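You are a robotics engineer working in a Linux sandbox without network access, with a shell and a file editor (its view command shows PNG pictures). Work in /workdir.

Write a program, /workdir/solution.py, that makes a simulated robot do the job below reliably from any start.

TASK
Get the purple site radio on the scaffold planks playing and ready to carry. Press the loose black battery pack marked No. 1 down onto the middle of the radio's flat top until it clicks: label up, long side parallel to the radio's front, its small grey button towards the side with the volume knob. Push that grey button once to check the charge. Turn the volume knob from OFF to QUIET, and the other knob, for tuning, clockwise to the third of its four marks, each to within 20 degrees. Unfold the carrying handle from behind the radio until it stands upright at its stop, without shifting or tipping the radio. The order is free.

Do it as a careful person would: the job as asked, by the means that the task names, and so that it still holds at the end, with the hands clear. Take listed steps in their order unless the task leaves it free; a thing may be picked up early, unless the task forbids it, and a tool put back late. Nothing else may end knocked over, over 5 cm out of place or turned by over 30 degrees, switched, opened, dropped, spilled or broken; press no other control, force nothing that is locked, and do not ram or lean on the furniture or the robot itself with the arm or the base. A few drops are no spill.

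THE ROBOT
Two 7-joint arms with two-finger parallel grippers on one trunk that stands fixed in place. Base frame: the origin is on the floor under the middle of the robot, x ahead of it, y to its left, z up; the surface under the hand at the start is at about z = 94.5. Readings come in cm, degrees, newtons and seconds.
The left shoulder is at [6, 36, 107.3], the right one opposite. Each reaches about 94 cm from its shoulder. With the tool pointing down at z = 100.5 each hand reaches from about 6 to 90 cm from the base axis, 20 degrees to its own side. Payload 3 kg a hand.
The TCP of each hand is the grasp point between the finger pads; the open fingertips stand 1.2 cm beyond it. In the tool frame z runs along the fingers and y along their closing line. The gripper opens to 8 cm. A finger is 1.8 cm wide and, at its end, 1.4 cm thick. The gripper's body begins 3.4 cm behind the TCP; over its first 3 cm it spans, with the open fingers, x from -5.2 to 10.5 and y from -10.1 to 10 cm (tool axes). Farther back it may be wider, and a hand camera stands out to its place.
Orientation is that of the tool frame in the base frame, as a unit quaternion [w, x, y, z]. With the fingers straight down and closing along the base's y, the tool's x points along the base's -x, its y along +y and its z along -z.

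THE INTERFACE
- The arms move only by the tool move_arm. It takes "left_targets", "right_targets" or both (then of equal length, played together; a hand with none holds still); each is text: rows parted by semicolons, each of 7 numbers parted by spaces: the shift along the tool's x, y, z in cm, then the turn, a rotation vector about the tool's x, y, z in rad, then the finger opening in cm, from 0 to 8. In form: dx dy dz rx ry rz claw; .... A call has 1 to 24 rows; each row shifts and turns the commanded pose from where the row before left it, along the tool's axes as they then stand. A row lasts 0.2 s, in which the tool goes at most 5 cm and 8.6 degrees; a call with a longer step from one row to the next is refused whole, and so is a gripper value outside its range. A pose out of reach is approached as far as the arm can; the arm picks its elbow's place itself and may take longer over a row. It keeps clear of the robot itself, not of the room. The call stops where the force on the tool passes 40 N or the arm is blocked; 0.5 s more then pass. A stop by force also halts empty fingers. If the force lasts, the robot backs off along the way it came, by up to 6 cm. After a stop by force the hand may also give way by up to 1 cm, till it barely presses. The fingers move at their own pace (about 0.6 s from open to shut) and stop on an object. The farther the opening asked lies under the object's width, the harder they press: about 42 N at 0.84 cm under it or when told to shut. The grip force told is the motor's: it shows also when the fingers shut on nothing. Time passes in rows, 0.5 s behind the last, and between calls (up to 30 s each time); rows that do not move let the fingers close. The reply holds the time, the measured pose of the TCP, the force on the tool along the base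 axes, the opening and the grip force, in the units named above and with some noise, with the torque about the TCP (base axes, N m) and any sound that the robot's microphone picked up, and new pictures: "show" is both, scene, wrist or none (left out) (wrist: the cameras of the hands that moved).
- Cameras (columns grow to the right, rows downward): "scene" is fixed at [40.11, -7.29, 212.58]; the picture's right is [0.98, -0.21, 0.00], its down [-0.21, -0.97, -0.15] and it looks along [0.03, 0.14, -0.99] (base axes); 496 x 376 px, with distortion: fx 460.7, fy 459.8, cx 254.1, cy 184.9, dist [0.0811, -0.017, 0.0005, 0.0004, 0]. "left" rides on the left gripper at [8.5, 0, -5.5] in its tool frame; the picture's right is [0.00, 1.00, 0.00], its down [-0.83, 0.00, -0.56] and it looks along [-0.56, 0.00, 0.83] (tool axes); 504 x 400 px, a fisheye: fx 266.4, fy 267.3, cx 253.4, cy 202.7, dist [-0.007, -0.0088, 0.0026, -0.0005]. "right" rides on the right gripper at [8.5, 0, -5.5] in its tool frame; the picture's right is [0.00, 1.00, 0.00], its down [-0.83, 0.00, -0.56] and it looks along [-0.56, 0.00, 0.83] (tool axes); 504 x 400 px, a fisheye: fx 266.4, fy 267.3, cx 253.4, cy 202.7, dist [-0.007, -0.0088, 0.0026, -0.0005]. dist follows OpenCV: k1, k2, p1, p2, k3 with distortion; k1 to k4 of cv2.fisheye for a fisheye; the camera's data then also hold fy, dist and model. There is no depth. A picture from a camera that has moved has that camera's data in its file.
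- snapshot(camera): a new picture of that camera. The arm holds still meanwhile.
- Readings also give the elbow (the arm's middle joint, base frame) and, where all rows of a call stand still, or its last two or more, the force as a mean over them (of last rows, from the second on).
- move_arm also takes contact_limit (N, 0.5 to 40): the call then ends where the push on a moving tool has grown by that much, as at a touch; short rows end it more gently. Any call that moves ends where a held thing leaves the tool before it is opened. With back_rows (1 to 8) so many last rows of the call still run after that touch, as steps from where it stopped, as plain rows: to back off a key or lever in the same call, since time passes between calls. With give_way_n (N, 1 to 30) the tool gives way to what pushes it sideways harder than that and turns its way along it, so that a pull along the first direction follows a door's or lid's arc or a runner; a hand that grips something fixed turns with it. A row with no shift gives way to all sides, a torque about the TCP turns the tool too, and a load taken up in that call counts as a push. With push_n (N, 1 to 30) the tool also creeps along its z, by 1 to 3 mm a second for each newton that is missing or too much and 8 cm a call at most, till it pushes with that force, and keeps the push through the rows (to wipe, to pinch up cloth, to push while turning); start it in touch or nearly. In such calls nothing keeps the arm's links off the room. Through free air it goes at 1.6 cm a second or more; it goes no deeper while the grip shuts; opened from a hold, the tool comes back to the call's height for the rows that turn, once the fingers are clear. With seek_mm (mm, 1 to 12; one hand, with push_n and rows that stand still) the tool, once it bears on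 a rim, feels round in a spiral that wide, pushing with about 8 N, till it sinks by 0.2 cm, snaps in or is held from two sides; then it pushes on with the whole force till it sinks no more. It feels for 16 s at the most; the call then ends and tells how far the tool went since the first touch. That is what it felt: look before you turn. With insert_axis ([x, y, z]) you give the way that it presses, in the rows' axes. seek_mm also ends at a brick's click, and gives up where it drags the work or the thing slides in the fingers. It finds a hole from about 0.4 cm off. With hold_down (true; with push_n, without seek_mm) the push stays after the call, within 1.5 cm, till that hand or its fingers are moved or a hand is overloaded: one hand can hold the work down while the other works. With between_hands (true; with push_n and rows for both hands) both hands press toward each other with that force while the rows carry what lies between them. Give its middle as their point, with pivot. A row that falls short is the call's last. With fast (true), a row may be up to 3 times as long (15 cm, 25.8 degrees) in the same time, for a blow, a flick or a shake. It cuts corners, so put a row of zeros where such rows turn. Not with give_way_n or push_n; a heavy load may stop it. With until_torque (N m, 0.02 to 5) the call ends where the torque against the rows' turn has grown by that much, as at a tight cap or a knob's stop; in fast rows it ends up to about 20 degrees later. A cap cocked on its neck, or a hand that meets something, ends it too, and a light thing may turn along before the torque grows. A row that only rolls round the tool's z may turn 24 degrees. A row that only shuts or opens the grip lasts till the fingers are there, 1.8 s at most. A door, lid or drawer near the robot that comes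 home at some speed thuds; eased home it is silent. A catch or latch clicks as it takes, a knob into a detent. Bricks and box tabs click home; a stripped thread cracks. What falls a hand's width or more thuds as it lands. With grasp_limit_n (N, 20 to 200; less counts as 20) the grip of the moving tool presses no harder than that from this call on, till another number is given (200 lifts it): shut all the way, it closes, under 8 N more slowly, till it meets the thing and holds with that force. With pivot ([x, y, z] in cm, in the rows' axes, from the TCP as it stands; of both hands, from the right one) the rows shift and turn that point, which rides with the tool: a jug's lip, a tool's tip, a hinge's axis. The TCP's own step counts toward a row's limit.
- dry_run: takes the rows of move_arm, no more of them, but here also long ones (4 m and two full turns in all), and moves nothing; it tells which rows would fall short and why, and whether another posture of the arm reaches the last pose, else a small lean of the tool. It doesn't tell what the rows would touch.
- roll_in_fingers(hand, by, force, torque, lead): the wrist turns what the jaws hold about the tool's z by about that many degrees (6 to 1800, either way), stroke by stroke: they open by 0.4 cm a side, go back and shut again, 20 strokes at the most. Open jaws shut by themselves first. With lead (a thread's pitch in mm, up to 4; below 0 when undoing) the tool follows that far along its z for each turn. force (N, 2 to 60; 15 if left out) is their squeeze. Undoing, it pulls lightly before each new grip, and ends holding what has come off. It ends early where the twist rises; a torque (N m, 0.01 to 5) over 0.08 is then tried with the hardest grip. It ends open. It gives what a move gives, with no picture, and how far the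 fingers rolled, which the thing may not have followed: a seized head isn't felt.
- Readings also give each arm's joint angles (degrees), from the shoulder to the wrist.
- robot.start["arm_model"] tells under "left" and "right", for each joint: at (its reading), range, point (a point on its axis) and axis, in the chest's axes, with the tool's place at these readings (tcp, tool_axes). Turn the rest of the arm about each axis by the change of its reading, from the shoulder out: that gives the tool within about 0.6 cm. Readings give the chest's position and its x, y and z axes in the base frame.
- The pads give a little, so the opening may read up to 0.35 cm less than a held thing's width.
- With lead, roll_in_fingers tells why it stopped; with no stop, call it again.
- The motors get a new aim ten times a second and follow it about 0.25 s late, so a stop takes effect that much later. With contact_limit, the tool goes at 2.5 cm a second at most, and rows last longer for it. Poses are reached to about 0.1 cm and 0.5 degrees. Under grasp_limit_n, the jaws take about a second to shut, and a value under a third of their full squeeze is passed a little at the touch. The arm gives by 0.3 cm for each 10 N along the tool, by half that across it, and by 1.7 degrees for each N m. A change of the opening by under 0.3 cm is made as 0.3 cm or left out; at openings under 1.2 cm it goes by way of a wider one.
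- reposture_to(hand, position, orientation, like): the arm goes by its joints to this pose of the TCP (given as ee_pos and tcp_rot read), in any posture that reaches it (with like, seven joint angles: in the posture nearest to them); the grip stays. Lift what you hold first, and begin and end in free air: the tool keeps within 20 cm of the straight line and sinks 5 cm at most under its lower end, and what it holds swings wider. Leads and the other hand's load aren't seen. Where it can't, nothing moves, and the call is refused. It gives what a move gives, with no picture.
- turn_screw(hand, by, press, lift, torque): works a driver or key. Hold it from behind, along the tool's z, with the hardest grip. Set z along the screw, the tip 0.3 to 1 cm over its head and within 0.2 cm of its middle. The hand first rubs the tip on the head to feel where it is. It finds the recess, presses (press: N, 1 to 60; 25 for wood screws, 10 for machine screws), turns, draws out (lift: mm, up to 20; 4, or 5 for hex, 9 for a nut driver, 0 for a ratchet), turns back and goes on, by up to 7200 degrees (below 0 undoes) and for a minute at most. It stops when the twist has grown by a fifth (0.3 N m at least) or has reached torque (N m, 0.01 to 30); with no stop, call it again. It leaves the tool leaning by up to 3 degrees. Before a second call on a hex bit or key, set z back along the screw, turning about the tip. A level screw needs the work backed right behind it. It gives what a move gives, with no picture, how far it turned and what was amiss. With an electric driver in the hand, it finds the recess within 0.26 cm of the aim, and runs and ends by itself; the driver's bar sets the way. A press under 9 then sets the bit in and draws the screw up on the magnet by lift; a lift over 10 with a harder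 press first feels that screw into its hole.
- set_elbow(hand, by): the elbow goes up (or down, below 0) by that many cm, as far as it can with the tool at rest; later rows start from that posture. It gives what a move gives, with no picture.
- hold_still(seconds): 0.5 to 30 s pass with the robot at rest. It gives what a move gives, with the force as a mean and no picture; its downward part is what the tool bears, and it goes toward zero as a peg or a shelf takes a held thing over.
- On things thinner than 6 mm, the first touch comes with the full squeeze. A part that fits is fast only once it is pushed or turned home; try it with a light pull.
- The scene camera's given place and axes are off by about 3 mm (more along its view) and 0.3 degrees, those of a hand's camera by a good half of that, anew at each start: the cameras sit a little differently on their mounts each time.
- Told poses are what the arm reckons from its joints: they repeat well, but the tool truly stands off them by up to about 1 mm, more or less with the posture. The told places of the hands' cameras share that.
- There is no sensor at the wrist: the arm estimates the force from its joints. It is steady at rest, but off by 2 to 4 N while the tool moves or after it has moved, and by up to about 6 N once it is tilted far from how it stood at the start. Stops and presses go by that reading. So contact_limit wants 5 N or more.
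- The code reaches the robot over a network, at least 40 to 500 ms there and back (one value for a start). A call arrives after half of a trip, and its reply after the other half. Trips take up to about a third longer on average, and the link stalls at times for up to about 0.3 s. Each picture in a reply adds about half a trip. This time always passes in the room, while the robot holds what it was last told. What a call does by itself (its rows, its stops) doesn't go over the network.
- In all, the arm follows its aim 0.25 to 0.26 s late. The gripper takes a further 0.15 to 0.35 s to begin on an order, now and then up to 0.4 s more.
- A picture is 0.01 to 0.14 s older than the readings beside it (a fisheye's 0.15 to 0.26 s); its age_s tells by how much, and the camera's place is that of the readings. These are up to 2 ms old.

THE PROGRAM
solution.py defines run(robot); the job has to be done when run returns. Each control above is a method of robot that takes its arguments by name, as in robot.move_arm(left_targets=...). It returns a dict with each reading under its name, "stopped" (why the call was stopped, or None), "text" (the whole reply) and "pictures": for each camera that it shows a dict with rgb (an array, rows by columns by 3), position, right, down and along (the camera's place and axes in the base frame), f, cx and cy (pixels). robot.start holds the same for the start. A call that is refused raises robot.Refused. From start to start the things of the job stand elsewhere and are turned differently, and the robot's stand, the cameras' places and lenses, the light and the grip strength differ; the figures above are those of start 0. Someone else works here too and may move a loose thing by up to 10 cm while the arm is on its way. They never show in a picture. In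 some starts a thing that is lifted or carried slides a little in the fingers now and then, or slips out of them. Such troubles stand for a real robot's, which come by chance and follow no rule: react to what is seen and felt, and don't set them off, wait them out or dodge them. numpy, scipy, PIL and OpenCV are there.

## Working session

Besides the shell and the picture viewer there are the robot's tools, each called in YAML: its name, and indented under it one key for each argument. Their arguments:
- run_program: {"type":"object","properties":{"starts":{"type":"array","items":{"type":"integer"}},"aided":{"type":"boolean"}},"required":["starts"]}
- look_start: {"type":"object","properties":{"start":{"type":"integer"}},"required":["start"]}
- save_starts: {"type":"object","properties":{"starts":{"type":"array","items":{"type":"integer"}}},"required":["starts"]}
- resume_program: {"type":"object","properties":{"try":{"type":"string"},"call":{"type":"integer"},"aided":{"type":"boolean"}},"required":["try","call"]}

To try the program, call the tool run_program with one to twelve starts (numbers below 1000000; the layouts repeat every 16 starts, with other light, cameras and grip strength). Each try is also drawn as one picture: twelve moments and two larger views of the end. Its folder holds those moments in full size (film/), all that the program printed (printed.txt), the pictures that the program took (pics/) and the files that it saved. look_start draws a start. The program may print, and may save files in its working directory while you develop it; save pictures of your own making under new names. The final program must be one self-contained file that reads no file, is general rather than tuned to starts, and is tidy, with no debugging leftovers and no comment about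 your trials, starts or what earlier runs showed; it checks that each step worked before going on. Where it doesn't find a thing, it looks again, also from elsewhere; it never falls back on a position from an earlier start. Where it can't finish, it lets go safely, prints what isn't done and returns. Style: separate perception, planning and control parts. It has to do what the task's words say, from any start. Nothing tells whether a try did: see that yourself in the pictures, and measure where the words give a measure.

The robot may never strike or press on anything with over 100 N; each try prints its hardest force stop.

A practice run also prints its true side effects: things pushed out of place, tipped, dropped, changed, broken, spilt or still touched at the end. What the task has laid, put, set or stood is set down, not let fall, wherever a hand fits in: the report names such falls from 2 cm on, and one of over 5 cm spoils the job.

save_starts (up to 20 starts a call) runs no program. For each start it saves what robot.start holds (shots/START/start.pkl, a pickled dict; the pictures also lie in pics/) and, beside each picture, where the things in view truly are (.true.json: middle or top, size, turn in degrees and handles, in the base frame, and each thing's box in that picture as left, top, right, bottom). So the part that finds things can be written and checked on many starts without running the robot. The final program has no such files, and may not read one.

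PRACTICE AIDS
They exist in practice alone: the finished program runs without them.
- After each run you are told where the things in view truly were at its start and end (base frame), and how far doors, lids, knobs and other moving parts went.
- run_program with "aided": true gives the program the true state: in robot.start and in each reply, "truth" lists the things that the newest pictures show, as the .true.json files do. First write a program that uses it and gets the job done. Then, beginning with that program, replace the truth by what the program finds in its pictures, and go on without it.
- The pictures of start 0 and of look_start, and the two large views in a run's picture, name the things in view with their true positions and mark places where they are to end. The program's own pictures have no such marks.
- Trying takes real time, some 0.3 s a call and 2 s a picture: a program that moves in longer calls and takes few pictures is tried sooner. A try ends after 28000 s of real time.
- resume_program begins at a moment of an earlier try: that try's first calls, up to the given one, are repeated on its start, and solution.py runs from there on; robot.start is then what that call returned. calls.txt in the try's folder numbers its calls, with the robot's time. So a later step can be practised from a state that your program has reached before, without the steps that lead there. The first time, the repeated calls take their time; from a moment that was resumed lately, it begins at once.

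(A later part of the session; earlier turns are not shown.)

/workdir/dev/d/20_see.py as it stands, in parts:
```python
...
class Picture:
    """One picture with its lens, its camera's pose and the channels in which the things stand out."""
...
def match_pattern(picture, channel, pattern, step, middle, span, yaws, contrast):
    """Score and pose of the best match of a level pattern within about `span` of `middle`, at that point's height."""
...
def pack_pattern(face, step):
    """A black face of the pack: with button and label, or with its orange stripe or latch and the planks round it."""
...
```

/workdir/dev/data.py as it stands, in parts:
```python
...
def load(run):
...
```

```bash
cd /workdir/dev/d; cat 40_job.py 90_dev.py; cat ../x_drop.py
```

```text
class Job:
    """The steps of the job; each looks first and checks what it did."""

    def __init__(self, robot):
        self.robot = robot
        readings = dict(robot.start)
        self.left, self.right = Arm(robot, "left", readings), Arm(robot, "right", readings)
        self.tracker = Tracker()
        self.radio = None
        self.clear_z = CLEAR_Z

    def attempt(self, step, tries):
        """Try a step until it works, with the hands withdrawn after each try; gives the last trouble or None."""
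        for _ in range(tries):
            try:
                step()
                trouble = None
            except (Trouble, self.robot.Refused) as error:
                trouble = error
            self.withdraw()
            if trouble is None:
                break
        return trouble

    def withdraw(self):
        for arm in (self.left, self.right):
            if arm.pose.pos[2] < self.clear_z - 1 and arm.pose.distance(arm.home) > 1:
                if arm.claw == 0:
                    arm.grip(8 if arm.width > 3 else 3)
                arm.move(arm.pose.backed(3), pace=1)
            arm.park(self.clear_z)

    # ---------------------------------------------------------------------------------------- looking

    def look(self, camera):
        self.robot.hold_still(seconds=0.5)
        picture = Picture(camera, self.robot.snapshot(camera=camera)["pictures"][camera])
        self.tracker.correct(picture)
        return picture

    def look_from(self, arm, pose):
        arm.claw = 8.0
        arm.travel(arm.leaned_to_reach(pose), pose.pos[2])
        return self.look(arm.hand)

    def search_pictures(self):
        """Pictures of the work area: the scene camera's, then the hands' from one spot after the other."""
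        self.withdraw()
        yield self.look("scene")
        for x, y in SEARCH_SPOTS:
            arm, other = (self.left, self.right) if y >= 0 else (self.right, self.left)
            other.park(self.clear_z)
            yield self.look_from(arm, Pose([x, y, ABOVE_HANDLE_Z], pointing_down(0)))

    def survey_radio(self):
        """Find the radio and measure its place in two views from above."""
        for picture in self.search_pictures():
            rough = spot_radio(picture, WORK_AREA, 40)
            if rough:
                self.right.park(self.clear_z)
                for second_view, heading in enumerate((0, -90)):
                    view = top_view(rough, heading)
                    close = self.look_from(self.left, view.at_height(self.clear_z))
                    rough = spot_radio(close, rough.pos, 12)
                    self.radio = rough and self.tracker.locate(close, "radio", rough, second_view)
                    if not self.radio:
                        break
                else:
                    return
        raise Trouble("the radio was not found")

    def see_pack(self, arm, view, near, second_view=False):
        """The pack's pose from a view over `near`, or None."""
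        picture = self.look_from(arm, view)
        score, rough = spot_pack(picture, near.pos, 12)
        if score < 0.6:
            return None
        pack = self.tracker.locate(picture, "pack", rough, second_view)
        if pack and lies_on_top(pack):
            self.radio = self.tracker.follow(picture, "radio") or self.radio
        return pack

    def find_pack(self):
        """The pack's pose, on the planks or on the radio, and the arm that has come over it."""
        for picture in self.search_pictures():
            guesses = [spot_pack(picture, WORK_AREA, 45), spot_pack(picture, self.radio @ (PACK_HEIGHT * UP), 9)]
            for score, rough in sorted(guesses, key=lambda guess: -guess[0]):
                if score < 0.55:
                    break
                on_left = lies_on_top(rough) or rough.pos[1] > self.radio.pos[1] + 5
                arm, other = (self.left, self.right) if on_left else (self.right, self.left)
                other.park(self.clear_z)
                headings = (0,) if lies_on_top(rough) else (-90 * arm.side, 0)
                for second_view, heading in enumerate(headings):
                    view = Pose(rough.pos, pointing_down(heading)).at_height(CLEAR_Z)
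                    rough = self.see_pack(arm, view, rough, second_view)
                    if not rough:
                        break
                else:
                    return rough, arm
        raise Trouble("the pack was not found lying label up")

    # ----------------------------------------------------------------------------------- the battery

    def fit_pack(self):
        self.survey_radio()
        pack, arm = self.find_pack()
        if not lies_on_top(pack):
            self.lift_onto_radio(arm, pack)
            pack, arm = self.find_pack()
        if not lies_on_top(pack):
            raise Trouble("the pack did not stay on the radio")
        self.seat(pack)

    def look_closer(self, arm, above, pack):
        """Come down to `above`, turning only where the hand is clear of the radio, and see the pack from there."""
        if arm.elbow_inside:
            arm.park()
        if abs(wrap(heading_of(above) - heading_of(arm.pose))) > 10 or arm.pose.distance(above) > 6:
            arm.travel(above.at_height(max(CLEAR_Z, above.pos[2])))
        arm.claw = 8.0
        arm.go(above, pace=2)
        pack = self.see_pack(arm, above, pack)
        if not pack:
            raise Trouble("the pack is no longer where it was seen")
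        return pack

    def lift_onto_radio(self, arm, pack):
        """Take the pack off the planks, first drawing it away from the radio if need be, and set it on the radio."""
        for _ in range(8):
            grasp = plan_pick(self.radio, pack)
            above = grasp.raised(13).shifted(-4 * grasp.rot[:, 0]) if grasp else plan_drag(self.radio, pack)[0].raised(6)
            expected, pack = pack, self.look_closer(arm, above, pack)
            if pack.distance(expected) > 1.5:
                continue
            if not plan_pick(self.radio, pack):
                pack = pack.shifted(self.drag(arm, *plan_drag(self.radio, pack)))
            elif grasp:
                return self.carry(arm, plan_pick(self.radio, pack), plan_put(self.radio, arm))
        raise Trouble("the pack lies too near the radio to be taken")

    @staticmethod
    def drag(arm, touch, opening, stroke):
        """Bear on the pack's top with the fingertips and draw it along; gives the stroke."""
        arm.claw = opening
        if not arm.move(touch.raised(0.6), pace=0.3, contact_limit=6):
            arm.touch_down(1.4)
        arm.stay(4, push_n=11)
        arm.move(arm.pose.shifted(stroke), pace=0.4, push_n=11)
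        arm.go(arm.pose.raised(6), pace=1.5)
        return stroke

    def take(self, arm, grasp):
        arm.go(grasp.raised(4), within=0.1)
        if arm.move(grasp, pace=0.3, contact_limit=8):
            raise Trouble("the fingers met something on their way round the pack")
        arm.grip(0, grasp_limit_n=200)
        self.check_hold(arm)

    @staticmethod
    def check_hold(arm):
        if abs(arm.width - PACK_WIDTH) > 0.5:
            raise Trouble("the pack is not in the fingers")

    @staticmethod
    def set_down(arm):
        """Lower the pack until it stands flat, and let go."""
        if arm.touch_down(4.5):
            arm.stay(4, push_n=12)
            arm.ease()
        arm.grip(8)

    def carry(self, arm, grasp, put):
        self.take(arm, grasp)
        height = next((z for z in put.pos[2] + np.arange(6, 3.5, -0.5) if arm.reaches(put.at_height(z))), put.pos[2] + 3.5)
        try:
            arm.go(arm.pose.raised(3), pace=1)
            arm.travel(put.raised(3), height, pace=3)
        except Trouble:
            self.check_hold(arm)
            arm.move(grasp.at_height(arm.pose.pos[2]), grasp.raised(3), pace=2, contact_limit=15)
            self.set_down(arm)
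            raise
        self.set_down(arm)
        arm.go(arm.pose.backed(4.5), pace=1)
        arm.go(arm.pose.shifted([-8, 12 * arm.side, 2]))

    def seat(self, pack):
        """Move the pack that lies on the radio's top onto its seat and press until it snaps in."""
        arm = self.left
        view = arm.leaned_to_reach(pack_grasp(pack, pack.yaw).at_height(CLEAR_Z))
        pack = self.look_closer(arm, view, pack)
        self.take(arm, pack_grasp(pack, pack.yaw))
        seated = self.radio @ SEAT @ pack.inverse() @ arm.pose
        try:
            arm.travel(seated.raised(2), seated.pos[2] + 2, pace=1, turn_pace=6)
            for options in ({}, {"seek_mm": 8}):
                arm.go(seated.raised(2), within=0.1, pace=0.5)
                arm.heard = ""
                arm.touch_down(2.8)
                self.check_hold(arm)
                arm.stay(15, push_n=30, **options)
                if "snap" in arm.heard:
                    break
        except Trouble:
            self.check_hold(arm)
            self.set_down(arm)
            raise
        arm.ease()
        arm.grip(8)
        arm.go(arm.pose.raised(4), pace=1)
        if "snap" not in arm.heard:
            raise Trouble("the pack did not click in")
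        self.see_seated_pack()

    def see_seated_pack(self):
        seat = self.radio @ SEAT
        pack = self.see_pack(self.left, pack_grasp(seat, seat.yaw).raised(9), seat)
        if not pack or not is_on_seat(self.radio, pack):
            raise Trouble("the pack is not seen on its seat")
        return pack

    def check_charge(self):
        """Push the pack's button once."""
        arm = self.left
        self.survey_radio()
        pack = self.see_seated_pack()
        arm.grip(0, grasp_limit_n=20)
        touch = Pose(pack @ BUTTON + FINGERTIP * UP, pointing_down(pack.yaw))
        arm.go(touch.raised(0.6), within=0.1, pace=2)
        arm.heard = ""
        for limit in (9, 18):
            if "click" not in arm.heard:
                arm.touch_down(1.4, limit)
        arm.go(touch.raised(5), pace=1)
        if not lamps_lit(self.look(arm.hand), pack) and "click" not in arm.heard:
            raise Trouble("the gauge did not light")

    # ------------------------------------------------------------------------------------- the knobs

    def set_knobs(self):
        """Turn both knobs to their marks with the arm that has room before the radio, and see that it plays."""
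        self.survey_radio()
        self.left.park(self.clear_z)
        arm = self.right if self.radio.pos[1] > 0 else self.left
        ready = Pose([30, 20 * arm.side, CLEAR_Z], pointing_down(180))
        arm.claw = 3.0
        arm.travel(ready)
        front = front_view(self.radio)
        arm.go(front.at_height(RADIO_TOP_Z + 7))
        try:
            picture = self.see_front(arm)
            for name, (y, first_mark, mark) in KNOBS.items():
                for turns_left in (2, 1, 0):
                    angle = pointer_angle(picture, self.radio, y)
                    if angle is not None and abs(angle - mark) < 10:
                        break
                    if angle is None or not turns_left:
                        raise Trouble(f"the {name} knob is not seen at its mark")
                    self.turn_knob(arm, y, max(angle, first_mark), mark)
                    picture = self.see_front(arm)
            if not display_lit(picture, self.radio):
                raise Trouble("the radio's display stays dark")
        finally:
            if arm.claw == 0:
                arm.grip(3.0)
                arm.move(arm.pose.backed(3.5), pace=1)
            arm.move(Pose(arm.pose.pos, front.rot).at_height(RADIO_TOP_Z + 7), ready)

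    def see_front(self, arm):
        arm.go(front_view(self.radio), pace=3)
        picture = self.look(arm.hand)
        radio = self.tracker.follow(picture, "radio")
        if not radio:
            raise Trouble("the radio's front is not where it was expected")
        self.radio = radio
        return picture

    def turn_knob(self, arm, y, start, end):
        arm.go(knob_pose(self.radio, y, 5.3, start))
        arm.go(knob_pose(self.radio, y, 4, start), within=0.1)
        if arm.move(knob_pose(self.radio, y, 2, start), pace=0.3, contact_limit=8):
            arm.move(arm.pose.backed(2), pace=1)
            raise Trouble("the fingers met something on their way round the knob")
        arm.grip(0, grasp_limit_n=20)
        if 0.5 < arm.width < 1.8:
            arm.move(knob_pose(self.radio, y, 2, end), turn_pace=6)
        arm.grip(3.0)
        arm.go(arm.pose.backed(3.3), pace=1)

    # ------------------------------------------------------------------------------------ the handle

    def raise_handle(self):
        """Lift the handle with one finger behind its side arm until it meets its stop."""
        arm = self.left
        self.survey_radio()
        beside = handle_pose(self.radio, 0, 1.2, 5)
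        arm.travel(Pose(beside.pos + [-8, 6, 10], pointing_down(self.radio.yaw - 180, -15)), self.clear_z)
        arm.go(beside, pace=3)
        self.clear_z = ABOVE_HANDLE_Z
        try:
            for sweeps_left in (2, 1, 0):
                angle = handle_angle(self.look(arm.hand), self.radio)
                if angle is not None and angle > 87:
                    break
                if angle is None or not sweeps_left:
                    raise Trouble("the handle is not seen upright")
                self.sweep_handle(arm, max(angle, 0))
        finally:
            arm.move(Pose(arm.pose.backed(4).pos, turn("x", -35) @ pointing_down(180)).at_height(ABOVE_HANDLE_Z))
            arm.move(arm.pose.shifted([-10, 10, 0]))

    def sweep_handle(self, arm, start):
        arm.go(handle_pose(self.radio, start, 1.2, 5), pace=2)
        arm.go(handle_pose(self.radio, start, 1.2), pace=1, contact_limit=8)
        angles = np.linspace(start, 88, 10)
        stopped = arm.move(*(handle_pose(self.radio, angle) for angle in angles), pace=0.5, contact_limit=14)
        if not stopped:
            back, pushes = self.radio.rot[:, 0], []
            for angle in np.arange(89, 96):
                arm.move(handle_pose(self.radio, angle), pace=0.15)
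                arm.stay(3)
                pushes.append(arm.force @ back)
                if pushes[-1] > min(pushes) + 3.5:
                    break
        here = arm.pose.shifted(self.radio.rot @ [1.2, 0, -0.3])
        arm.go(here, here.shifted(6 * self.radio.rot[:, 1]), pace=1)


def run(robot):
    job = Job(robot)
    steps = (("the battery pack is not fitted", job.fit_pack, 6),
             ("the charge is not checked", job.check_charge, 2),
             ("the radio is not set and playing", job.set_knobs, 3),
             ("the handle is not raised", job.raise_handle, 3))
    left_to_do = {what: "not reached" for what, _, _ in steps}
    try:
        job.withdraw()
        for what, step, tries in steps:
            left_to_do[what] = job.attempt(step, tries)
    except (Trouble, robot.Refused) as error:
        print(f"Stopped: {error}")
    for what, why in left_to_do.items():
        if why:
            print(f"Not done: {what}: {why}")


# ---- dev wrapper
import pickle, traceback
np.set_printoptions(precision=2, suppress=True, linewidth=200)
def LOGT(*a): print(*a, file=open('log.txt', 'a'))
class Proxy:
    def __init__(s, r): s.r = r; s.start = r.start; s.Refused = r.Refused; s.n = 0; s.calls = 0; s.T = {}
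    def __getattr__(s, name):
        def call(**k):
            s.calls += 1
            try: rep = getattr(s.r, name)(**k)
            except s.Refused as e: LOGT('REFUSED', name, e); raise
            if name == 'snapshot':
                c = k['camera']; f = sys._getframe(2).f_code.co_name
                if f == 'look_from': f = sys._getframe(3).f_code.co_name
                pickle.dump({'pic': rep['pictures'][c], 'truth': rep.get('truth')}, open(f'{s.n:02d}_{f.replace("_","")}_{c}.pkl', 'wb'))
                s.T = {t['name']: t for t in rep.get('truth') or [] if not (t['name'] == 'battery pack' and t['centre'][1] > 34)}
                LOGT(f'#{s.calls} snap', s.n, c, f, ' '.join(f"{t['name'].split()[-2][:4]}:{t['centre'] if 'yaw' in t else ''}{t.get('yaw',t.get('now'))}/{t.get('tilt','')}" for t in s.T.values() if 'radio' in t['name'] or 'batt' in t['name'])); s.n += 1
            elif name != 'hold_still':
                h = k.get('hand') or ('left' if 'left_targets' in k else 'right'); known = ('time_s', 'left_', 'right_', 'chest', 'left joints', 'right joints', 'stopped')
                extra = [l[:170] for l in rep['text'].split('\n') if not l.startswith(known) and not l.startswith('stops so far')]
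                opt = {a: b for a, b in k.items() if 'targets' not in a} if name == 'move_arm' else name
                LOGT(f'#{s.calls}', h[0], k.get(h + '_targets', '').count(';') + 1, opt or '', '>', rep['time_s'], rep[h + '_ee_pos'], 'F', rep[h + '_force'], 'w', rep[h + '_grip_width'], 'q', [round(v) for v in rep[h + '_joint angles']], (rep['stopped'] or '')[:80].replace('the force on the tool changed by as', 'CONTACT'), extra or '')
            return rep
        return call
import sys
def show(v):
    if isinstance(v, Pose): return f'<{v.pos} {v.yaw:.1f}>'
    if isinstance(v, tuple): return ' '.join(show(x) for x in v)
    return f'{v:.2f}' if isinstance(v, (float, np.floating)) else str(v)
def logged(f):
    def g(*a, **k):
        r = f(*a, **k); LOGT('   ', f.__name__, show(r)); return r
    return g
for _n in ('spot_pack', 'spot_radio', 'pointer_angle', 'handle_angle', 'lamps_lit', 'display_lit', 'plan_put'):
    globals()[_n] = logged(globals()[_n])
Tracker.locate = logged(Tracker.locate); Tracker.follow = logged(Tracker.follow)
def _ti(self, *a): LOGT('TROUBLE', *a); Exception.__init__(self, *a)
Trouble.__init__ = _ti
_run = run
def run(robot):
    if 'arm_model' not in robot.start:
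        robot.start['arm_model'] = {h: {'point': [[6, 36 * s, 0]]} for h, s in (('left', 1), ('right', -1))}
    _run(Proxy(robot))

def _truth(job, name='battery pack'):
    return job.robot.T.get(name)
def drop_carry(self, arm, grasp, put):
    self.take(arm, grasp)
    height = next((z for z in put.pos[2] + np.arange(6, 3.5, -0.5) if arm.reaches(put.at_height(z))), put.pos[2] + 3.5)
    arm.go(arm.pose.raised(3), pace=1)
    arm.go(arm.pose.at_height(height), pace=3)
    a, b = arm.pose, put.at_height(height)
    yrel = RNG.uniform(-20, -9)
    ya, yb = [(self.radio.inverse() @ p.pos)[1] for p in (a, b)]
    f = np.clip((yrel - ya) / (yb - ya), 0, 1)
    n = int(np.linalg.norm(b.pos - a.pos) / 3) + 1
    step = a.rot.T @ (b.pos - a.pos) / n
    k = max(0, int(round(f * n)) - 1)
    rows = [[*step, 0, 0, 0, 8 if i >= k else 0] for i in range(n)]
    rep = self.robot.move_arm(**{arm.hand + '_targets': '; '.join(' '.join(f'{v:.3f}' for v in r) for r in rows)})
    arm.readings.update(rep); arm.claw = 8
    LOGT('DROP', round(yrel, 1), k, n, round(ya, 1))
    arm.go(arm.pose.raised(4), pace=2)
    self.dropped = (self.radio @ [(self.radio.inverse() @ a.pos)[0], -18, 0])
Job.carry = drop_carry
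def run(robot):
    global RNG
    RNG = np.random.default_rng(int(robot.start['pictures']['scene']['rgb'].sum()) % 100000)
    job = Job(Proxy(robot))
    job.withdraw()
    for i in range(4):
        job.survey_radio()
        pack, arm = job.find_pack()
        if lies_on_top(pack): break
        try: job.lift_onto_radio(arm, pack)
        except Trouble:
            job.withdraw(); job.dropped = pack.pos
        job.withdraw()
        job.look('scene')
        job.look_from(job.right, Pose([*job.dropped[:2], CLEAR_Z], pointing_down(90)))
        t = _truth(job)
        if not t:
            job.look_from(job.right, Pose([job.dropped[0], job.dropped[1] - 10, CLEAR_Z], pointing_down(0)))
            t = _truth(job)
        if not t: print('LOST'); break
        c = np.array(t['centre'])
        print('LANDED', (job.radio.inverse() @ c).round(1), t['yaw'], t['tilt'], t['foot_top_z'], flush=True)
        if t['tilt'] > 3 or c[2] > 110:
            arm = job.right if c[2] < 110 else job.left
            if arm is job.left: job.right.park()
            for h in (-90 * arm.side, 0):
                for ahead in (0, 4):
                    job.look_from(arm, Pose(c + ahead * turn('z', h) @ X, pointing_down(h)).at_height(CLEAR_Z + 1))
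            break
```

```bash
cd /workdir/dev; cat t21.py; cat l.sh; cat show.py last.py; diff d/20_see.py d_v1/20_see.py
```

```text
import pickle,glob,sys,numpy as np
exec(open('d/10_base.py').read()+open('d/20_see.py').read())
np.set_printoptions(precision=2,suppress=True)
def T(d,n): return next((t for t in d['truth'] or [] if t['name']==n and t['centre'][1]<30),None)
for run,idx in (('026_start212',range(-6,0)),('024_start104',(-7,-3)),('026_start215',range(-6,0)),('026_start220',range(-6,0)),('025_start205',(3,4,5,8)),('026_start208',(9,10,11))):
    fs=sorted(glob.glob(f'../runs/{run}/*.pkl')); ds=[pickle.load(open(f,'rb')) for f in fs]
    for i in idx:
        d=ds[i]; cam=fs[i][:-4].split('_')[-1]; t=T(d,'battery pack') or T(ds[i+1],'battery pack') or T(ds[i-4],'battery pack'); p=Picture(cam,d['pic']); out=[]
        for face,(w,h) in FACES.items():
            s,q=spot_pack(p,face,np.array([*(t['centre'][:2] if cam!='scene' else (50,-12)),94.5+h]),22 if cam=='scene' else 12)
            out.append(f"{face} {s:.2f} {(q.pos[:2]-t['centre'][:2]).round(1)} {wrap(q.yaw-t['yaw']):.0f}")
        print(run[4:],cam,t['tilt'],' | '.join(out))
cat /workdir/runs/$1/log.txt | sed -E "s/ gaug:-?0.0\///; s/ volu:0.0\/ tuni:0.0\///; s/ carr:-?0.0\///; s/site:\[[^]]*\][-0-9.]*\/[0-9]*//; s/'hardest press[^']*'//; s/; the commanded pose[^[]*//" | cut -c1-${2:-230}
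import sys,pickle
from cam import *
out,sc,cols,run=sys.argv[1],float(sys.argv[2]),int(sys.argv[3]),sys.argv[4]
ims=[gam(pickle.load(open(f'{run}/{n}.pkl','rb'))['pic']['rgb'],0.75) for n in sys.argv[5:]]
save(out,cv2.resize(tile(ims,cols),None,fx=sc,fy=sc,interpolation=cv2.INTER_CUBIC))
import sys,pickle,glob
from cam import *
out,sc,cols=sys.argv[1],float(sys.argv[2]),int(sys.argv[3]); ims=[]
for a in sys.argv[4:]:
    run,idx=a.split(':'); fs=sorted(glob.glob(f'/workdir/runs/{run}/*.pkl'))
    ims+=[gam(pickle.load(open(fs[int(i)],'rb'))['pic']['rgb'],0.75) for i in idx.split(',')]
save(out,cv2.resize(tile(ims,cols),None,fx=sc,fy=sc,interpolation=cv2.INTER_CUBIC))
18,19d17
<         self.light = (self.white + self.logs[..., 0]) / 2
<         self.warm = self.logs @ np.float32([2.0, 0.0, -1.0])
101,112c99,106
< def pack_pattern(face, step):
<     """A black face of the pack: with button and label, or with its orange stripe or latch and the planks round it."""
<     fine, half = 0.025, (5.0, 3.0) if face == "label" else (7.0, 5.0)
<     x, y, _ = np.moveaxis(grid(*half, fine), -1, 0)
<     if face == "label":
<         label = (x > LABEL[0]) & (x < LABEL[1]) & (np.abs(y) < LABEL[2])
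<         drawing = np.uint8(255 * (label | (np.hypot(x - BUTTON[0], y) < 0.72)))
<         for text, column in (("No.", 191), ("1", 321)):
<             cv2.putText(drawing, text, (column, 144), cv2.FONT_HERSHEY_SIMPLEX, 2.25, 60, 8)
<     else:
<         orange = (np.abs(x) < 5.5) & (np.abs(y) < 0.25) if face == "side" else (np.abs(x - 5.7) < 0.4) & (np.abs(y) < 2)
<         drawing = np.select([orange, (np.abs(x) < 5.25) & (np.abs(y) < FACES[face][0] / 2 - 0.1)], [255, 0], 75)
---
> def pack_pattern(step):
>     """The pack's top: black, with the round button and the lettered label."""
>     fine = 0.025
>     x, y, _ = np.moveaxis(grid(5.0, 3.0, fine), -1, 0)
>     label = (x > LABEL[0]) & (x < LABEL[1]) & (np.abs(y) < LABEL[2])
>     drawing = np.uint8(255 * (label | (np.hypot(x - BUTTON[0], y) < 0.72)))
>     for text, column in (("No.", 191), ("1", 321)):
>         cv2.putText(drawing, text, (column, 144), cv2.FONT_HERSHEY_SIMPLEX, 2.25, 60, 8)
114c108
<     return cv2.resize(drawing, grid(*half, step).shape[1::-1], interpolation=cv2.INTER_AREA)
---
>     return cv2.resize(drawing, grid(5.0, 3.0, step).shape[1::-1], interpolation=cv2.INTER_AREA)
117,120c111,113
< def spot_pack(picture, face, near, span):
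<     """Score and rough pose of a face of the pack that lies on top, as high as `near`."""
<     channel, contrast = (picture.light, 0.15) if face == "label" else (picture.warm, 0.1)
<     score, pose = match_pattern(picture, channel, pack_pattern(face, 0.25), 0.25, near, span, range(-180, 180, 10), contrast)
---
> def spot_pack(picture, near, span):
>     """Score and rough pose of the pack lying label up with its top as high as `near`."""
>     score, pose = match_pattern(picture, picture.white, pack_pattern(0.25), 0.25, near, span, range(-180, 180, 10), 0.15)
123c116
<     return match_pattern(picture, channel, pack_pattern(face, 0.1), 0.1, pose.pos, 1.0, pose.yaw + np.arange(-8, 9, 2), contrast)
---
>     return match_pattern(picture, picture.white, pack_pattern(0.1), 0.1, pose.pos, 1.0, pose.yaw + np.arange(-8, 9, 2), 0.15)
179,180c172
<     LEVEL_DOUBT = np.array([1.5, 1.5, 0.1, 0.15, 0.15, 6.0])
<     LEANING_DOUBT = np.array([1.5, 1.5, 1.5, 12.0, 12.0, 6.0])
---
>     NEW_DOUBT = np.array([1.5, 1.5, 0.1, 0.15, 0.15, 6.0])
195c187
<         """Exact pose of a thing at about `rough`, or None. Two views of it also calibrate the camera."""
---
>         """Exact pose of a thing that stands level at about `rough`, or None. Two views of it also calibrate the camera."""
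197,201c189,193
<         start = self.state.copy()
<         start[slots] = [*rough.pos, 0, 0, wrap(rough.yaw, start[slots[5]])]
<         pose = self._fit(picture, name, self.state, self.cov, start) if second_view else None
<         for doubt in (self.LEVEL_DOUBT, self.LEANING_DOUBT) if name == "pack" else (self.LEVEL_DOUBT,):
<             cov = self.cov.copy()
---
>         prior, cov = self.state.copy(), self.cov.copy()
>         start = prior.copy()
>         start[slots] = [*rough.pos, 0, 0, wrap(rough.yaw, prior[slots[5]])]
>         if not second_view or rough.distance(self.pose(name)) > 1.0:
>             prior = start
203,205c195,196
<             cov[slots, slots] = doubt ** 2
<             pose = pose or self._fit(picture, name, start, cov, start)
<         return pose
---
>             cov[slots, slots] = self.NEW_DOUBT ** 2
>         return self._fit(picture, name, prior, cov, start)
```

```bash
cd /workdir/dev; cat > t22.py <<'E'
import pickle,glob,sys,numpy as np
from multiprocessing import Pool
exec(open('d/10_base.py').read()+open('d/20_see.py').read())
cv2.setNumThreads(1)
np.set_printoptions(precision=2,suppress=True)
def T(d,n): return next((t for t in d['truth'] or [] if t['name']==n and t['centre'][1]<30),None)
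def one(f):
    d=pickle.load(open(f,'rb')); cam=f[:-4].split('_')[-1]; t=T(d,'battery pack'); p=Picture(cam,d['pic'])
    if cam!='scene' and (not t or t['centre'][2]>110 or cam=='left'): return None
    near=WA if cam=='scene' else np.array([*t['centre'][:2],100.3])
    s,q=match_pattern(p,p.light,pack_pattern('label',0.25),0.25,near,45 if cam=='scene' else 12,range(-180,180,10),0.15)
    if q is None: return None
    o=[match_pattern(p,ch,pack_pattern('label',0.1),0.1,q.pos,1.0,q.yaw+np.arange(-8,9,2),0.15)[0] for ch in (p.white,p.light,p.logs.max(axis=2),p.logs[...,0])]
    up=bool(t and t['tilt']<5 and t['centre'][2]<110)
    ok=up and np.linalg.norm(q.pos[:2]-t['centre'][:2])<2
    return f[8:],cam,up,ok,s,*o
WA=np.array([55,0,100.3])
fs=sorted(glob.glob('../runs/02[2-6]*/*.pkl'))
with Pool(2) as P: R=[r for r in P.map(one,fs,8) if r]
pickle.dump(R,open('/tmp/t22.pkl','wb'))
for cam in ('scene','right'):
    for up,ok in ((1,1),(1,0),(0,0)):
        A=np.array([r[4:] for r in R if r[1]==cam and r[2]==up and r[3]==ok])
        if len(A): print(cam,up,ok,len(A),'min',A.min(0),'p5',np.percentile(A,5,axis=0),'med',np.median(A,0),'max',A.max(0))
for r in R:
    if (r[2] and not r[3]) or (not r[3] and r[6]>0.62): print(r[0],r[2],np.array(r[4:]))
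E
time python t22.py
```

```text
scene 1 1 3 min [0.82 0.78 0.78 0.78 0.78] p5 [0.82 0.78 0.78 0.78 0.78] med [0.84 0.8  0.8  0.8  0.8 ] max [0.84 0.8  0.8  0.8  0.8 ]
scene 1 0 2 min [0.73 0.66 0.67 0.67 0.67] p5 [0.73 0.66 0.67 0.67 0.67] med [0.73 0.67 0.67 0.67 0.67] max [0.73 0.67 0.67 0.67 0.67]
scene 0 0 153 min [0.61 0.59 0.58 0.46 0.46] p5 [0.72 0.67 0.68 0.67 0.67] med [0.8  0.77 0.76 0.77 0.77] max [0.88 0.88 0.88 0.88 0.88]
right 1 1 196 min [0.57 0.55 0.59 0.6  0.61] p5 [0.66 0.64 0.66 0.69 0.69] med [0.82 0.85 0.85 0.86 0.86] max [0.88 0.89 0.9  0.9  0.9 ]
right 1 0 34 min [0.35 0.17 0.32 0.26 0.26] p5 [0.42 0.18 0.36 0.33 0.33] med [0.53 0.48 0.5  0.54 0.54] max [0.77 0.75 0.75 0.69 0.69]
right 0 0 17 min [0.39 0.23 0.34 0.35 0.35] p5 [0.43 0.25 0.38 0.38 0.38] med [0.5  0.45 0.46 0.51 0.51] max [0.73 0.68 0.68 0.68 0.68]
022_start100/00_start_scene.pkl False [0.87 0.86 0.86 0.86 0.86]
022_start100/08_held_right.pkl True [0.52 0.5  0.5  0.49 0.49]
022_start100/10_ontop_scene.pkl False [0.79 0.72 0.72 0.72 0.72]
022_start100/31_end_scene.pkl False [0.77 0.7  0.71 0.71 0.71]
022_start102/00_start_scene.pkl False [0.64 0.69 0.67 0.64 0.64]
022_start102/08_held_right.pkl True [0.55 0.52 0.51 0.49 0.49]
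022_start102/10_ontop_scene.pkl False [0.76 0.7  0.7  0.71 0.71]
022_start102/31_end_scene.pkl False [0.76 0.69 0.7  0.7  0.7 ]
022_start103/00_start_scene.pkl False [0.87 0.87 0.87 0.87 0.87]
022_start103/08_held_right.pkl True [0.5  0.48 0.47 0.46 0.46]
022_start103/10_ontop_scene.pkl False [0.79 0.72 0.72 0.72 0.72]
022_start103/31_end_scene.pkl False [0.79 0.72 0.72 0.72 0.72]
022_start105/00_start_scene.pkl False [0.87 0.84 0.84 0.85 0.85]
022_start105/08_held_right.pkl True [0.56 0.54 0.54 0.52 0.52]
022_start106/00_start_scene.pkl False [0.84 0.8  0.8  0.8  0.8 ]
022_start106/08_held_right.pkl True [0.53 0.49 0.49 0.48 0.48]
022_start106/10_ontop_scene.pkl False [0.77 0.7  0.7  0.71 0.71]
022_start107/00_start_scene.pkl False [0.87 0.86 0.86 0.86 0.86]
022_start107/06_held_right.pkl True [0.51 0.46 0.46 0.45 0.45]
022_start107/08_ontop_scene.pkl False [0.78 0.72 0.72 0.72 0.72]
022_start107/29_end_scene.pkl False [0.76 0.69 0.69 0.7  0.7 ]
022_start108/00_start_scene.pkl False [0.85 0.82 0.83 0.83 0.83]
022_start108/08_held_right.pkl True [0.49 0.39 0.41 0.34 0.34]
022_start110/00_start_scene.pkl False [0.8  0.76 0.76 0.77 0.77]
022_start110/06_held_right.pkl True [0.52 0.5  0.49 0.48 0.48]
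022_start110/08_ontop_scene.pkl False [0.77 0.69 0.7  0.7  0.7 ]
022_start110/29_end_scene.pkl False [0.75 0.68 0.68 0.69 0.69]
022_start96/00_start_scene.pkl False [0.88 0.87 0.87 0.87 0.87]
022_start96/08_held_right.pkl True [0.52 0.49 0.49 0.48 0.48]
022_start96/10_ontop_scene.pkl False [0.78 0.7  0.7  0.7  0.7 ]
022_start96/31_end_scene.pkl False [0.76 0.68 0.69 0.69 0.69]
022_start97/00_start_scene.pkl False [0.87 0.85 0.85 0.86 0.86]
022_start97/08_held_right.pkl True [0.5  0.46 0.46 0.45 0.45]
022_start97/10_ontop_scene.pkl False [0.79 0.72 0.72 0.73 0.73]
022_start97/31_end_scene.pkl False [0.78 0.7  0.7  0.71 0.71]
022_start98/00_start_scene.pkl False [0.87 0.86 0.86 0.86 0.86]
022_start98/10_held_right.pkl True [0.52 0.48 0.48 0.48 0.48]
022_start99/00_start_scene.pkl False [0.85 0.83 0.83 0.83 0.83]
022_start99/06_held_right.pkl True [0.48 0.37 0.39 0.26 0.26]
022_start99/08_ontop_scene.pkl False [0.79 0.72 0.72 0.73 0.73]
024_start104/00_searchpictures_scene.pkl False [0.82 0.78 0.78 0.78 0.78]
024_start104/09_searchpictures_scene.pkl False [0.72 0.68 0.69 0.66 0.66]
024_start104/12_searchpictures_scene.pkl True [0.73 0.67 0.67 0.67 0.67]
024_start104/17_searchpictures_scene.pkl False [0.73 0.68 0.69 0.66 0.66]
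024_start104/20_searchpictures_scene.pkl True [0.73 0.66 0.67 0.67 0.67]
024_start104/26_searchpictures_scene.pkl False [0.73 0.69 0.69 0.66 0.66]
024_start104/29_searchpictures_scene.pkl False [0.72 0.68 0.68 0.66 0.66]
024_start106/00_searchpictures_scene.pkl False [0.83 0.79 0.79 0.8  0.8 ]
024_start106/08_seepack_right.pkl True [0.74 0.75 0.73 0.6  0.6 ]
024_start106/09_searchpictures_scene.pkl False [0.84 0.8  0.8  0.8  0.8 ]
024_start106/18_searchpictures_scene.pkl False [0.77 0.69 0.7  0.7  0.7 ]
024_start106/22_searchpictures_scene.pkl False [0.76 0.7  0.7  0.7  0.7 ]
024_start106/27_searchpictures_scene.pkl False [0.76 0.7  0.7  0.7  0.7 ]
024_start106/33_searchpictures_scene.pkl False [0.76 0.7  0.7  0.7  0.7 ]
025_start200/00_searchpictures_scene.pkl False [0.8  0.76 0.76 0.77 0.77]
025_start200/03_searchpictures_scene.pkl False [0.8  0.76 0.76 0.77 0.77]
025_start200/08_searchpictures_scene.pkl False [0.74 0.67 0.68 0.68 0.68]
025_start200/12_searchpictures_scene.pkl False [0.75 0.67 0.67 0.68 0.68]
025_start200/17_searchpictures_scene.pkl False [0.75 0.67 0.68 0.68 0.68]
025_start200/21_searchpictures_scene.pkl False [0.75 0.67 0.68 0.68 0.68]
025_start200/25_searchpictures_scene.pkl False [0.75 0.67 0.68 0.68 0.68]
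025_start200/29_searchpictures_scene.pkl False [0.75 0.67 0.67 0.68 0.68]
025_start201/00_searchpictures_scene.pkl False [0.72 0.73 0.7  0.67 0.67]
025_start201/03_searchpictures_scene.pkl False [0.72 0.73 0.7  0.67 0.67]
025_start201/09_searchpictures_scene.pkl False [0.76 0.7  0.7  0.7  0.7 ]
025_start201/13_searchpictures_scene.pkl False [0.78 0.71 0.71 0.71 0.71]
025_start201/18_searchpictures_scene.pkl False [0.77 0.7  0.71 0.71 0.71]
025_start201/24_searchpictures_scene.pkl False [0.78 0.71 0.71 0.71 0.71]
025_start202/00_searchpictures_scene.pkl False [0.87 0.85 0.85 0.86 0.86]
025_start202/03_searchpictures_scene.pkl False [0.87 0.85 0.86 0.86 0.86]
025_start202/09_seepack_right.pkl True [0.39 0.34 0.35 0.35 0.35]
025_start202/10_searchpictures_scene.pkl False [0.86 0.85 0.85 0.86 0.86]
025_start202/13_searchpictures_scene.pkl False [0.86 0.85 0.85 0.86 0.86]
025_start202/17_seepack_right.pkl True [0.74 0.75 0.74 0.61 0.61]
025_start202/18_searchpictures_scene.pkl False [0.79 0.72 0.72 0.72 0.72]
025_start202/22_searchpictures_scene.pkl False [0.78 0.71 0.71 0.72 0.72]
025_start202/27_searchpictures_scene.pkl False [0.78 0.71 0.71 0.71 0.71]
025_start202/33_searchpictures_scene.pkl False [0.78 0.71 0.71 0.71 0.71]
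025_start203/00_searchpictures_scene.pkl False [0.86 0.84 0.84 0.84 0.84]
025_start203/03_searchpictures_scene.pkl False [0.86 0.84 0.84 0.84 0.84]
025_start203/07_searchpictures_scene.pkl False [0.79 0.72 0.72 0.72 0.72]
025_start203/10_searchpictures_scene.pkl False [0.78 0.72 0.72 0.72 0.72]
025_start203/13_searchpictures_scene.pkl False [0.78 0.71 0.72 0.72 0.72]
025_start203/17_searchpictures_scene.pkl False [0.78 0.72 0.72 0.72 0.72]
025_start203/22_searchpictures_scene.pkl False [0.78 0.72 0.72 0.72 0.72]
025_start203/28_searchpictures_scene.pkl False [0.78 0.71 0.72 0.72 0.72]
025_start204/00_searchpictures_scene.pkl False [0.87 0.86 0.86 0.86 0.86]
025_start204/03_searchpictures_scene.pkl False [0.87 0.86 0.86 0.86 0.86]
025_start204/08_searchpictures_scene.pkl False [0.78 0.72 0.72 0.72 0.72]
025_start204/12_searchpictures_scene.pkl False [0.76 0.69 0.69 0.7  0.7 ]
025_start204/17_searchpictures_scene.pkl False [0.76 0.69 0.7  0.7  0.7 ]
025_start204/23_searchpictures_scene.pkl False [0.76 0.69 0.69 0.7  0.7 ]
025_start205/00_searchpictures_scene.pkl False [0.88 0.87 0.87 0.87 0.87]
025_start205/03_searchpictures_scene.pkl False [0.88 0.87 0.87 0.87 0.87]
025_start205/08_seepack_right.pkl True [0.75 0.75 0.75 0.66 0.66]
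025_start205/09_seepack_right.pkl True [0.46 0.23 0.38 0.54 0.54]
025_start205/10_searchpictures_scene.pkl False [0.88 0.86 0.86 0.86 0.86]
025_start205/13_searchpictures_scene.pkl False [0.88 0.86 0.86 0.86 0.86]
025_start205/17_seepack_right.pkl True [0.77 0.75 0.75 0.67 0.67]
025_start205/18_seepack_right.pkl True [0.46 0.23 0.38 0.54 0.54]
025_start205/19_searchpictures_scene.pkl False [0.87 0.87 0.87 0.87 0.87]
025_start205/22_searchpictures_scene.pkl False [0.87 0.87 0.87 0.87 0.87]
025_start205/26_seepack_right.pkl True [0.76 0.74 0.73 0.63 0.63]
025_start205/27_seepack_right.pkl True [0.45 0.19 0.37 0.55 0.55]
025_start205/28_searchpictures_scene.pkl False [0.88 0.87 0.87 0.87 0.87]
025_start205/31_searchpictures_scene.pkl False [0.88 0.87 0.87 0.87 0.87]
025_start205/34_seepack_right.pkl True [0.76 0.75 0.74 0.66 0.66]
025_start205/35_seepack_right.pkl True [0.45 0.18 0.37 0.54 0.54]
025_start205/36_searchpictures_scene.pkl False [0.88 0.87 0.87 0.87 0.87]
025_start205/39_searchpictures_scene.pkl False [0.88 0.87 0.87 0.87 0.87]
025_start205/42_seepack_right.pkl True [0.76 0.73 0.73 0.65 0.65]
025_start205/43_seepack_right.pkl True [0.44 0.18 0.37 0.54 0.54]
025_start205/44_searchpictures_scene.pkl False [0.88 0.87 0.87 0.87 0.87]
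025_start205/47_searchpictures_scene.pkl False [0.88 0.87 0.87 0.87 0.87]
025_start205/50_seepack_right.pkl True [0.76 0.72 0.73 0.64 0.64]
025_start205/51_seepack_right.pkl True [0.45 0.17 0.37 0.56 0.56]
025_start205/52_searchpictures_scene.pkl False [0.88 0.87 0.87 0.87 0.87]
025_start205/56_searchpictures_scene.pkl False [0.88 0.87 0.87 0.87 0.87]
025_start205/60_searchpictures_scene.pkl False [0.88 0.87 0.87 0.87 0.87]
025_start205/63_seefront_right.pkl True [0.63 0.5  0.59 0.58 0.58]
025_start205/64_seefront_right.pkl True [0.63 0.46 0.58 0.63 0.63]
025_start205/65_seefront_right.pkl True [0.64 0.51 0.6  0.58 0.58]
025_start205/66_searchpictures_scene.pkl False [0.88 0.87 0.87 0.87 0.87]
025_start205/69_seefront_right.pkl True [0.62 0.45 0.58 0.64 0.64]
025_start205/70_searchpictures_scene.pkl False [0.88 0.87 0.87 0.87 0.87]
025_start205/73_seefront_right.pkl True [0.63 0.47 0.59 0.63 0.63]
025_start205/74_searchpictures_scene.pkl False [0.88 0.87 0.87 0.87 0.87]
025_start206/00_searchpictures_scene.pkl False [0.87 0.87 0.88 0.88 0.88]
025_start206/03_searchpictures_scene.pkl False [0.87 0.87 0.88 0.88 0.88]
025_start206/06_seepack_right.pkl True [0.69 0.74 0.74 0.69 0.69]
025_start206/07_searchpictures_scene.pkl False [0.79 0.72 0.72 0.72 0.72]
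025_start206/11_searchpictures_scene.pkl False [0.77 0.7  0.71 0.71 0.71]
025_start206/16_searchpictures_scene.pkl False [0.77 0.71 0.71 0.71 0.71]
025_start206/22_searchpictures_scene.pkl False [0.77 0.7  0.71 0.71 0.71]
025_start207/00_searchpictures_scene.pkl False [0.85 0.81 0.82 0.82 0.82]
025_start207/03_searchpictures_scene.pkl False [0.85 0.82 0.82 0.82 0.82]
025_start207/07_searchpictures_scene.pkl False [0.8  0.73 0.73 0.73 0.73]
025_start207/11_searchpictures_scene.pkl False [0.78 0.73 0.73 0.73 0.73]
025_start207/16_searchpictures_scene.pkl False [0.78 0.73 0.73 0.73 0.73]
025_start207/22_searchpictures_scene.pkl False [0.78 0.73 0.73 0.73 0.73]
026_start208/00_searchpictures_scene.pkl False [0.87 0.88 0.88 0.88 0.88]
026_start208/03_searchpictures_scene.pkl False [0.86 0.88 0.88 0.88 0.88]
026_start208/08_run_scene.pkl False [0.83 0.87 0.87 0.87 0.87]
026_start208/10_searchpictures_scene.pkl False [0.83 0.87 0.87 0.87 0.87]
026_start208/13_searchpictures_scene.pkl False [0.83 0.87 0.87 0.87 0.87]
026_start208/17_run_scene.pkl False [0.77 0.71 0.72 0.72 0.72]
026_start209/00_searchpictures_scene.pkl False [0.88 0.86 0.86 0.86 0.86]
026_start209/03_searchpictures_scene.pkl False [0.88 0.86 0.86 0.86 0.86]
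026_start209/08_run_scene.pkl False [0.86 0.85 0.86 0.86 0.86]
026_start209/10_searchpictures_scene.pkl False [0.86 0.86 0.86 0.86 0.86]
026_start209/13_searchpictures_scene.pkl False [0.86 0.85 0.86 0.86 0.86]
026_start209/18_run_scene.pkl False [0.81 0.74 0.74 0.75 0.75]
026_start210/00_searchpictures_scene.pkl False [0.86 0.84 0.85 0.85 0.85]
026_start210/03_searchpictures_scene.pkl False [0.86 0.85 0.85 0.85 0.85]
026_start210/08_run_scene.pkl False [0.86 0.85 0.85 0.85 0.85]
026_start210/10_searchpictures_scene.pkl False [0.86 0.85 0.85 0.85 0.85]
026_start210/13_searchpictures_scene.pkl False [0.86 0.85 0.85 0.85 0.85]
026_start211/00_searchpictures_scene.pkl False [0.85 0.85 0.86 0.86 0.86]
026_start211/03_searchpictures_scene.pkl False [0.85 0.85 0.86 0.86 0.86]
026_start212/00_searchpictures_scene.pkl False [0.86 0.85 0.86 0.86 0.86]
026_start212/03_searchpictures_scene.pkl False [0.86 0.85 0.85 0.86 0.86]
026_start212/08_run_scene.pkl False [0.77 0.77 0.75 0.74 0.74]
026_start212/10_searchpictures_scene.pkl False [0.77 0.77 0.76 0.74 0.74]
026_start212/13_searchpictures_scene.pkl False [0.77 0.77 0.76 0.74 0.74]
026_start212/19_run_scene.pkl False [0.85 0.86 0.86 0.86 0.86]
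026_start212/20_run_right.pkl True [0.35 0.32 0.32 0.31 0.31]
026_start212/21_searchpictures_scene.pkl False [0.84 0.85 0.86 0.86 0.86]
026_start212/24_searchpictures_scene.pkl False [0.84 0.86 0.86 0.86 0.86]
026_start212/29_run_right.pkl False [0.73 0.68 0.68 0.68 0.68]
026_start213/00_searchpictures_scene.pkl False [0.87 0.86 0.87 0.87 0.87]
026_start213/03_searchpictures_scene.pkl False [0.87 0.87 0.87 0.87 0.87]
026_start213/09_run_scene.pkl False [0.79 0.72 0.73 0.73 0.73]
026_start214/00_searchpictures_scene.pkl False [0.74 0.71 0.7  0.69 0.69]
026_start214/03_searchpictures_scene.pkl False [0.74 0.72 0.71 0.69 0.69]
026_start214/09_run_scene.pkl False [0.76 0.69 0.7  0.7  0.7 ]
026_start215/00_searchpictures_scene.pkl False [0.86 0.86 0.86 0.86 0.86]
026_start215/03_searchpictures_scene.pkl False [0.86 0.85 0.86 0.86 0.86]
026_start216/00_searchpictures_scene.pkl False [0.85 0.84 0.85 0.85 0.85]
026_start216/03_searchpictures_scene.pkl False [0.86 0.84 0.85 0.85 0.85]
026_start216/08_run_scene.pkl False [0.78 0.72 0.73 0.73 0.73]
026_start217/00_searchpictures_scene.pkl False [0.84 0.84 0.85 0.85 0.85]
026_start217/03_searchpictures_scene.pkl False [0.84 0.84 0.84 0.85 0.85]
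026_start217/08_run_scene.pkl False [0.75 0.67 0.68 0.68 0.68]
026_start220/00_searchpictures_scene.pkl False [0.88 0.86 0.87 0.87 0.87]
026_start220/03_searchpictures_scene.pkl False [0.88 0.87 0.87 0.87 0.87]
026_start221/00_searchpictures_scene.pkl False [0.73 0.73 0.73 0.72 0.72]
026_start221/03_searchpictures_scene.pkl False [0.73 0.73 0.73 0.72 0.72]
real	1m16.480s
user	2m23.106s
sys	0m4.743s
```

```bash
cd /workdir/dev; python last.py /tmp/a.png 1.4 2 025_start205:8,4 024_start106:8 026_start212:29
```

```text
(no output)
```

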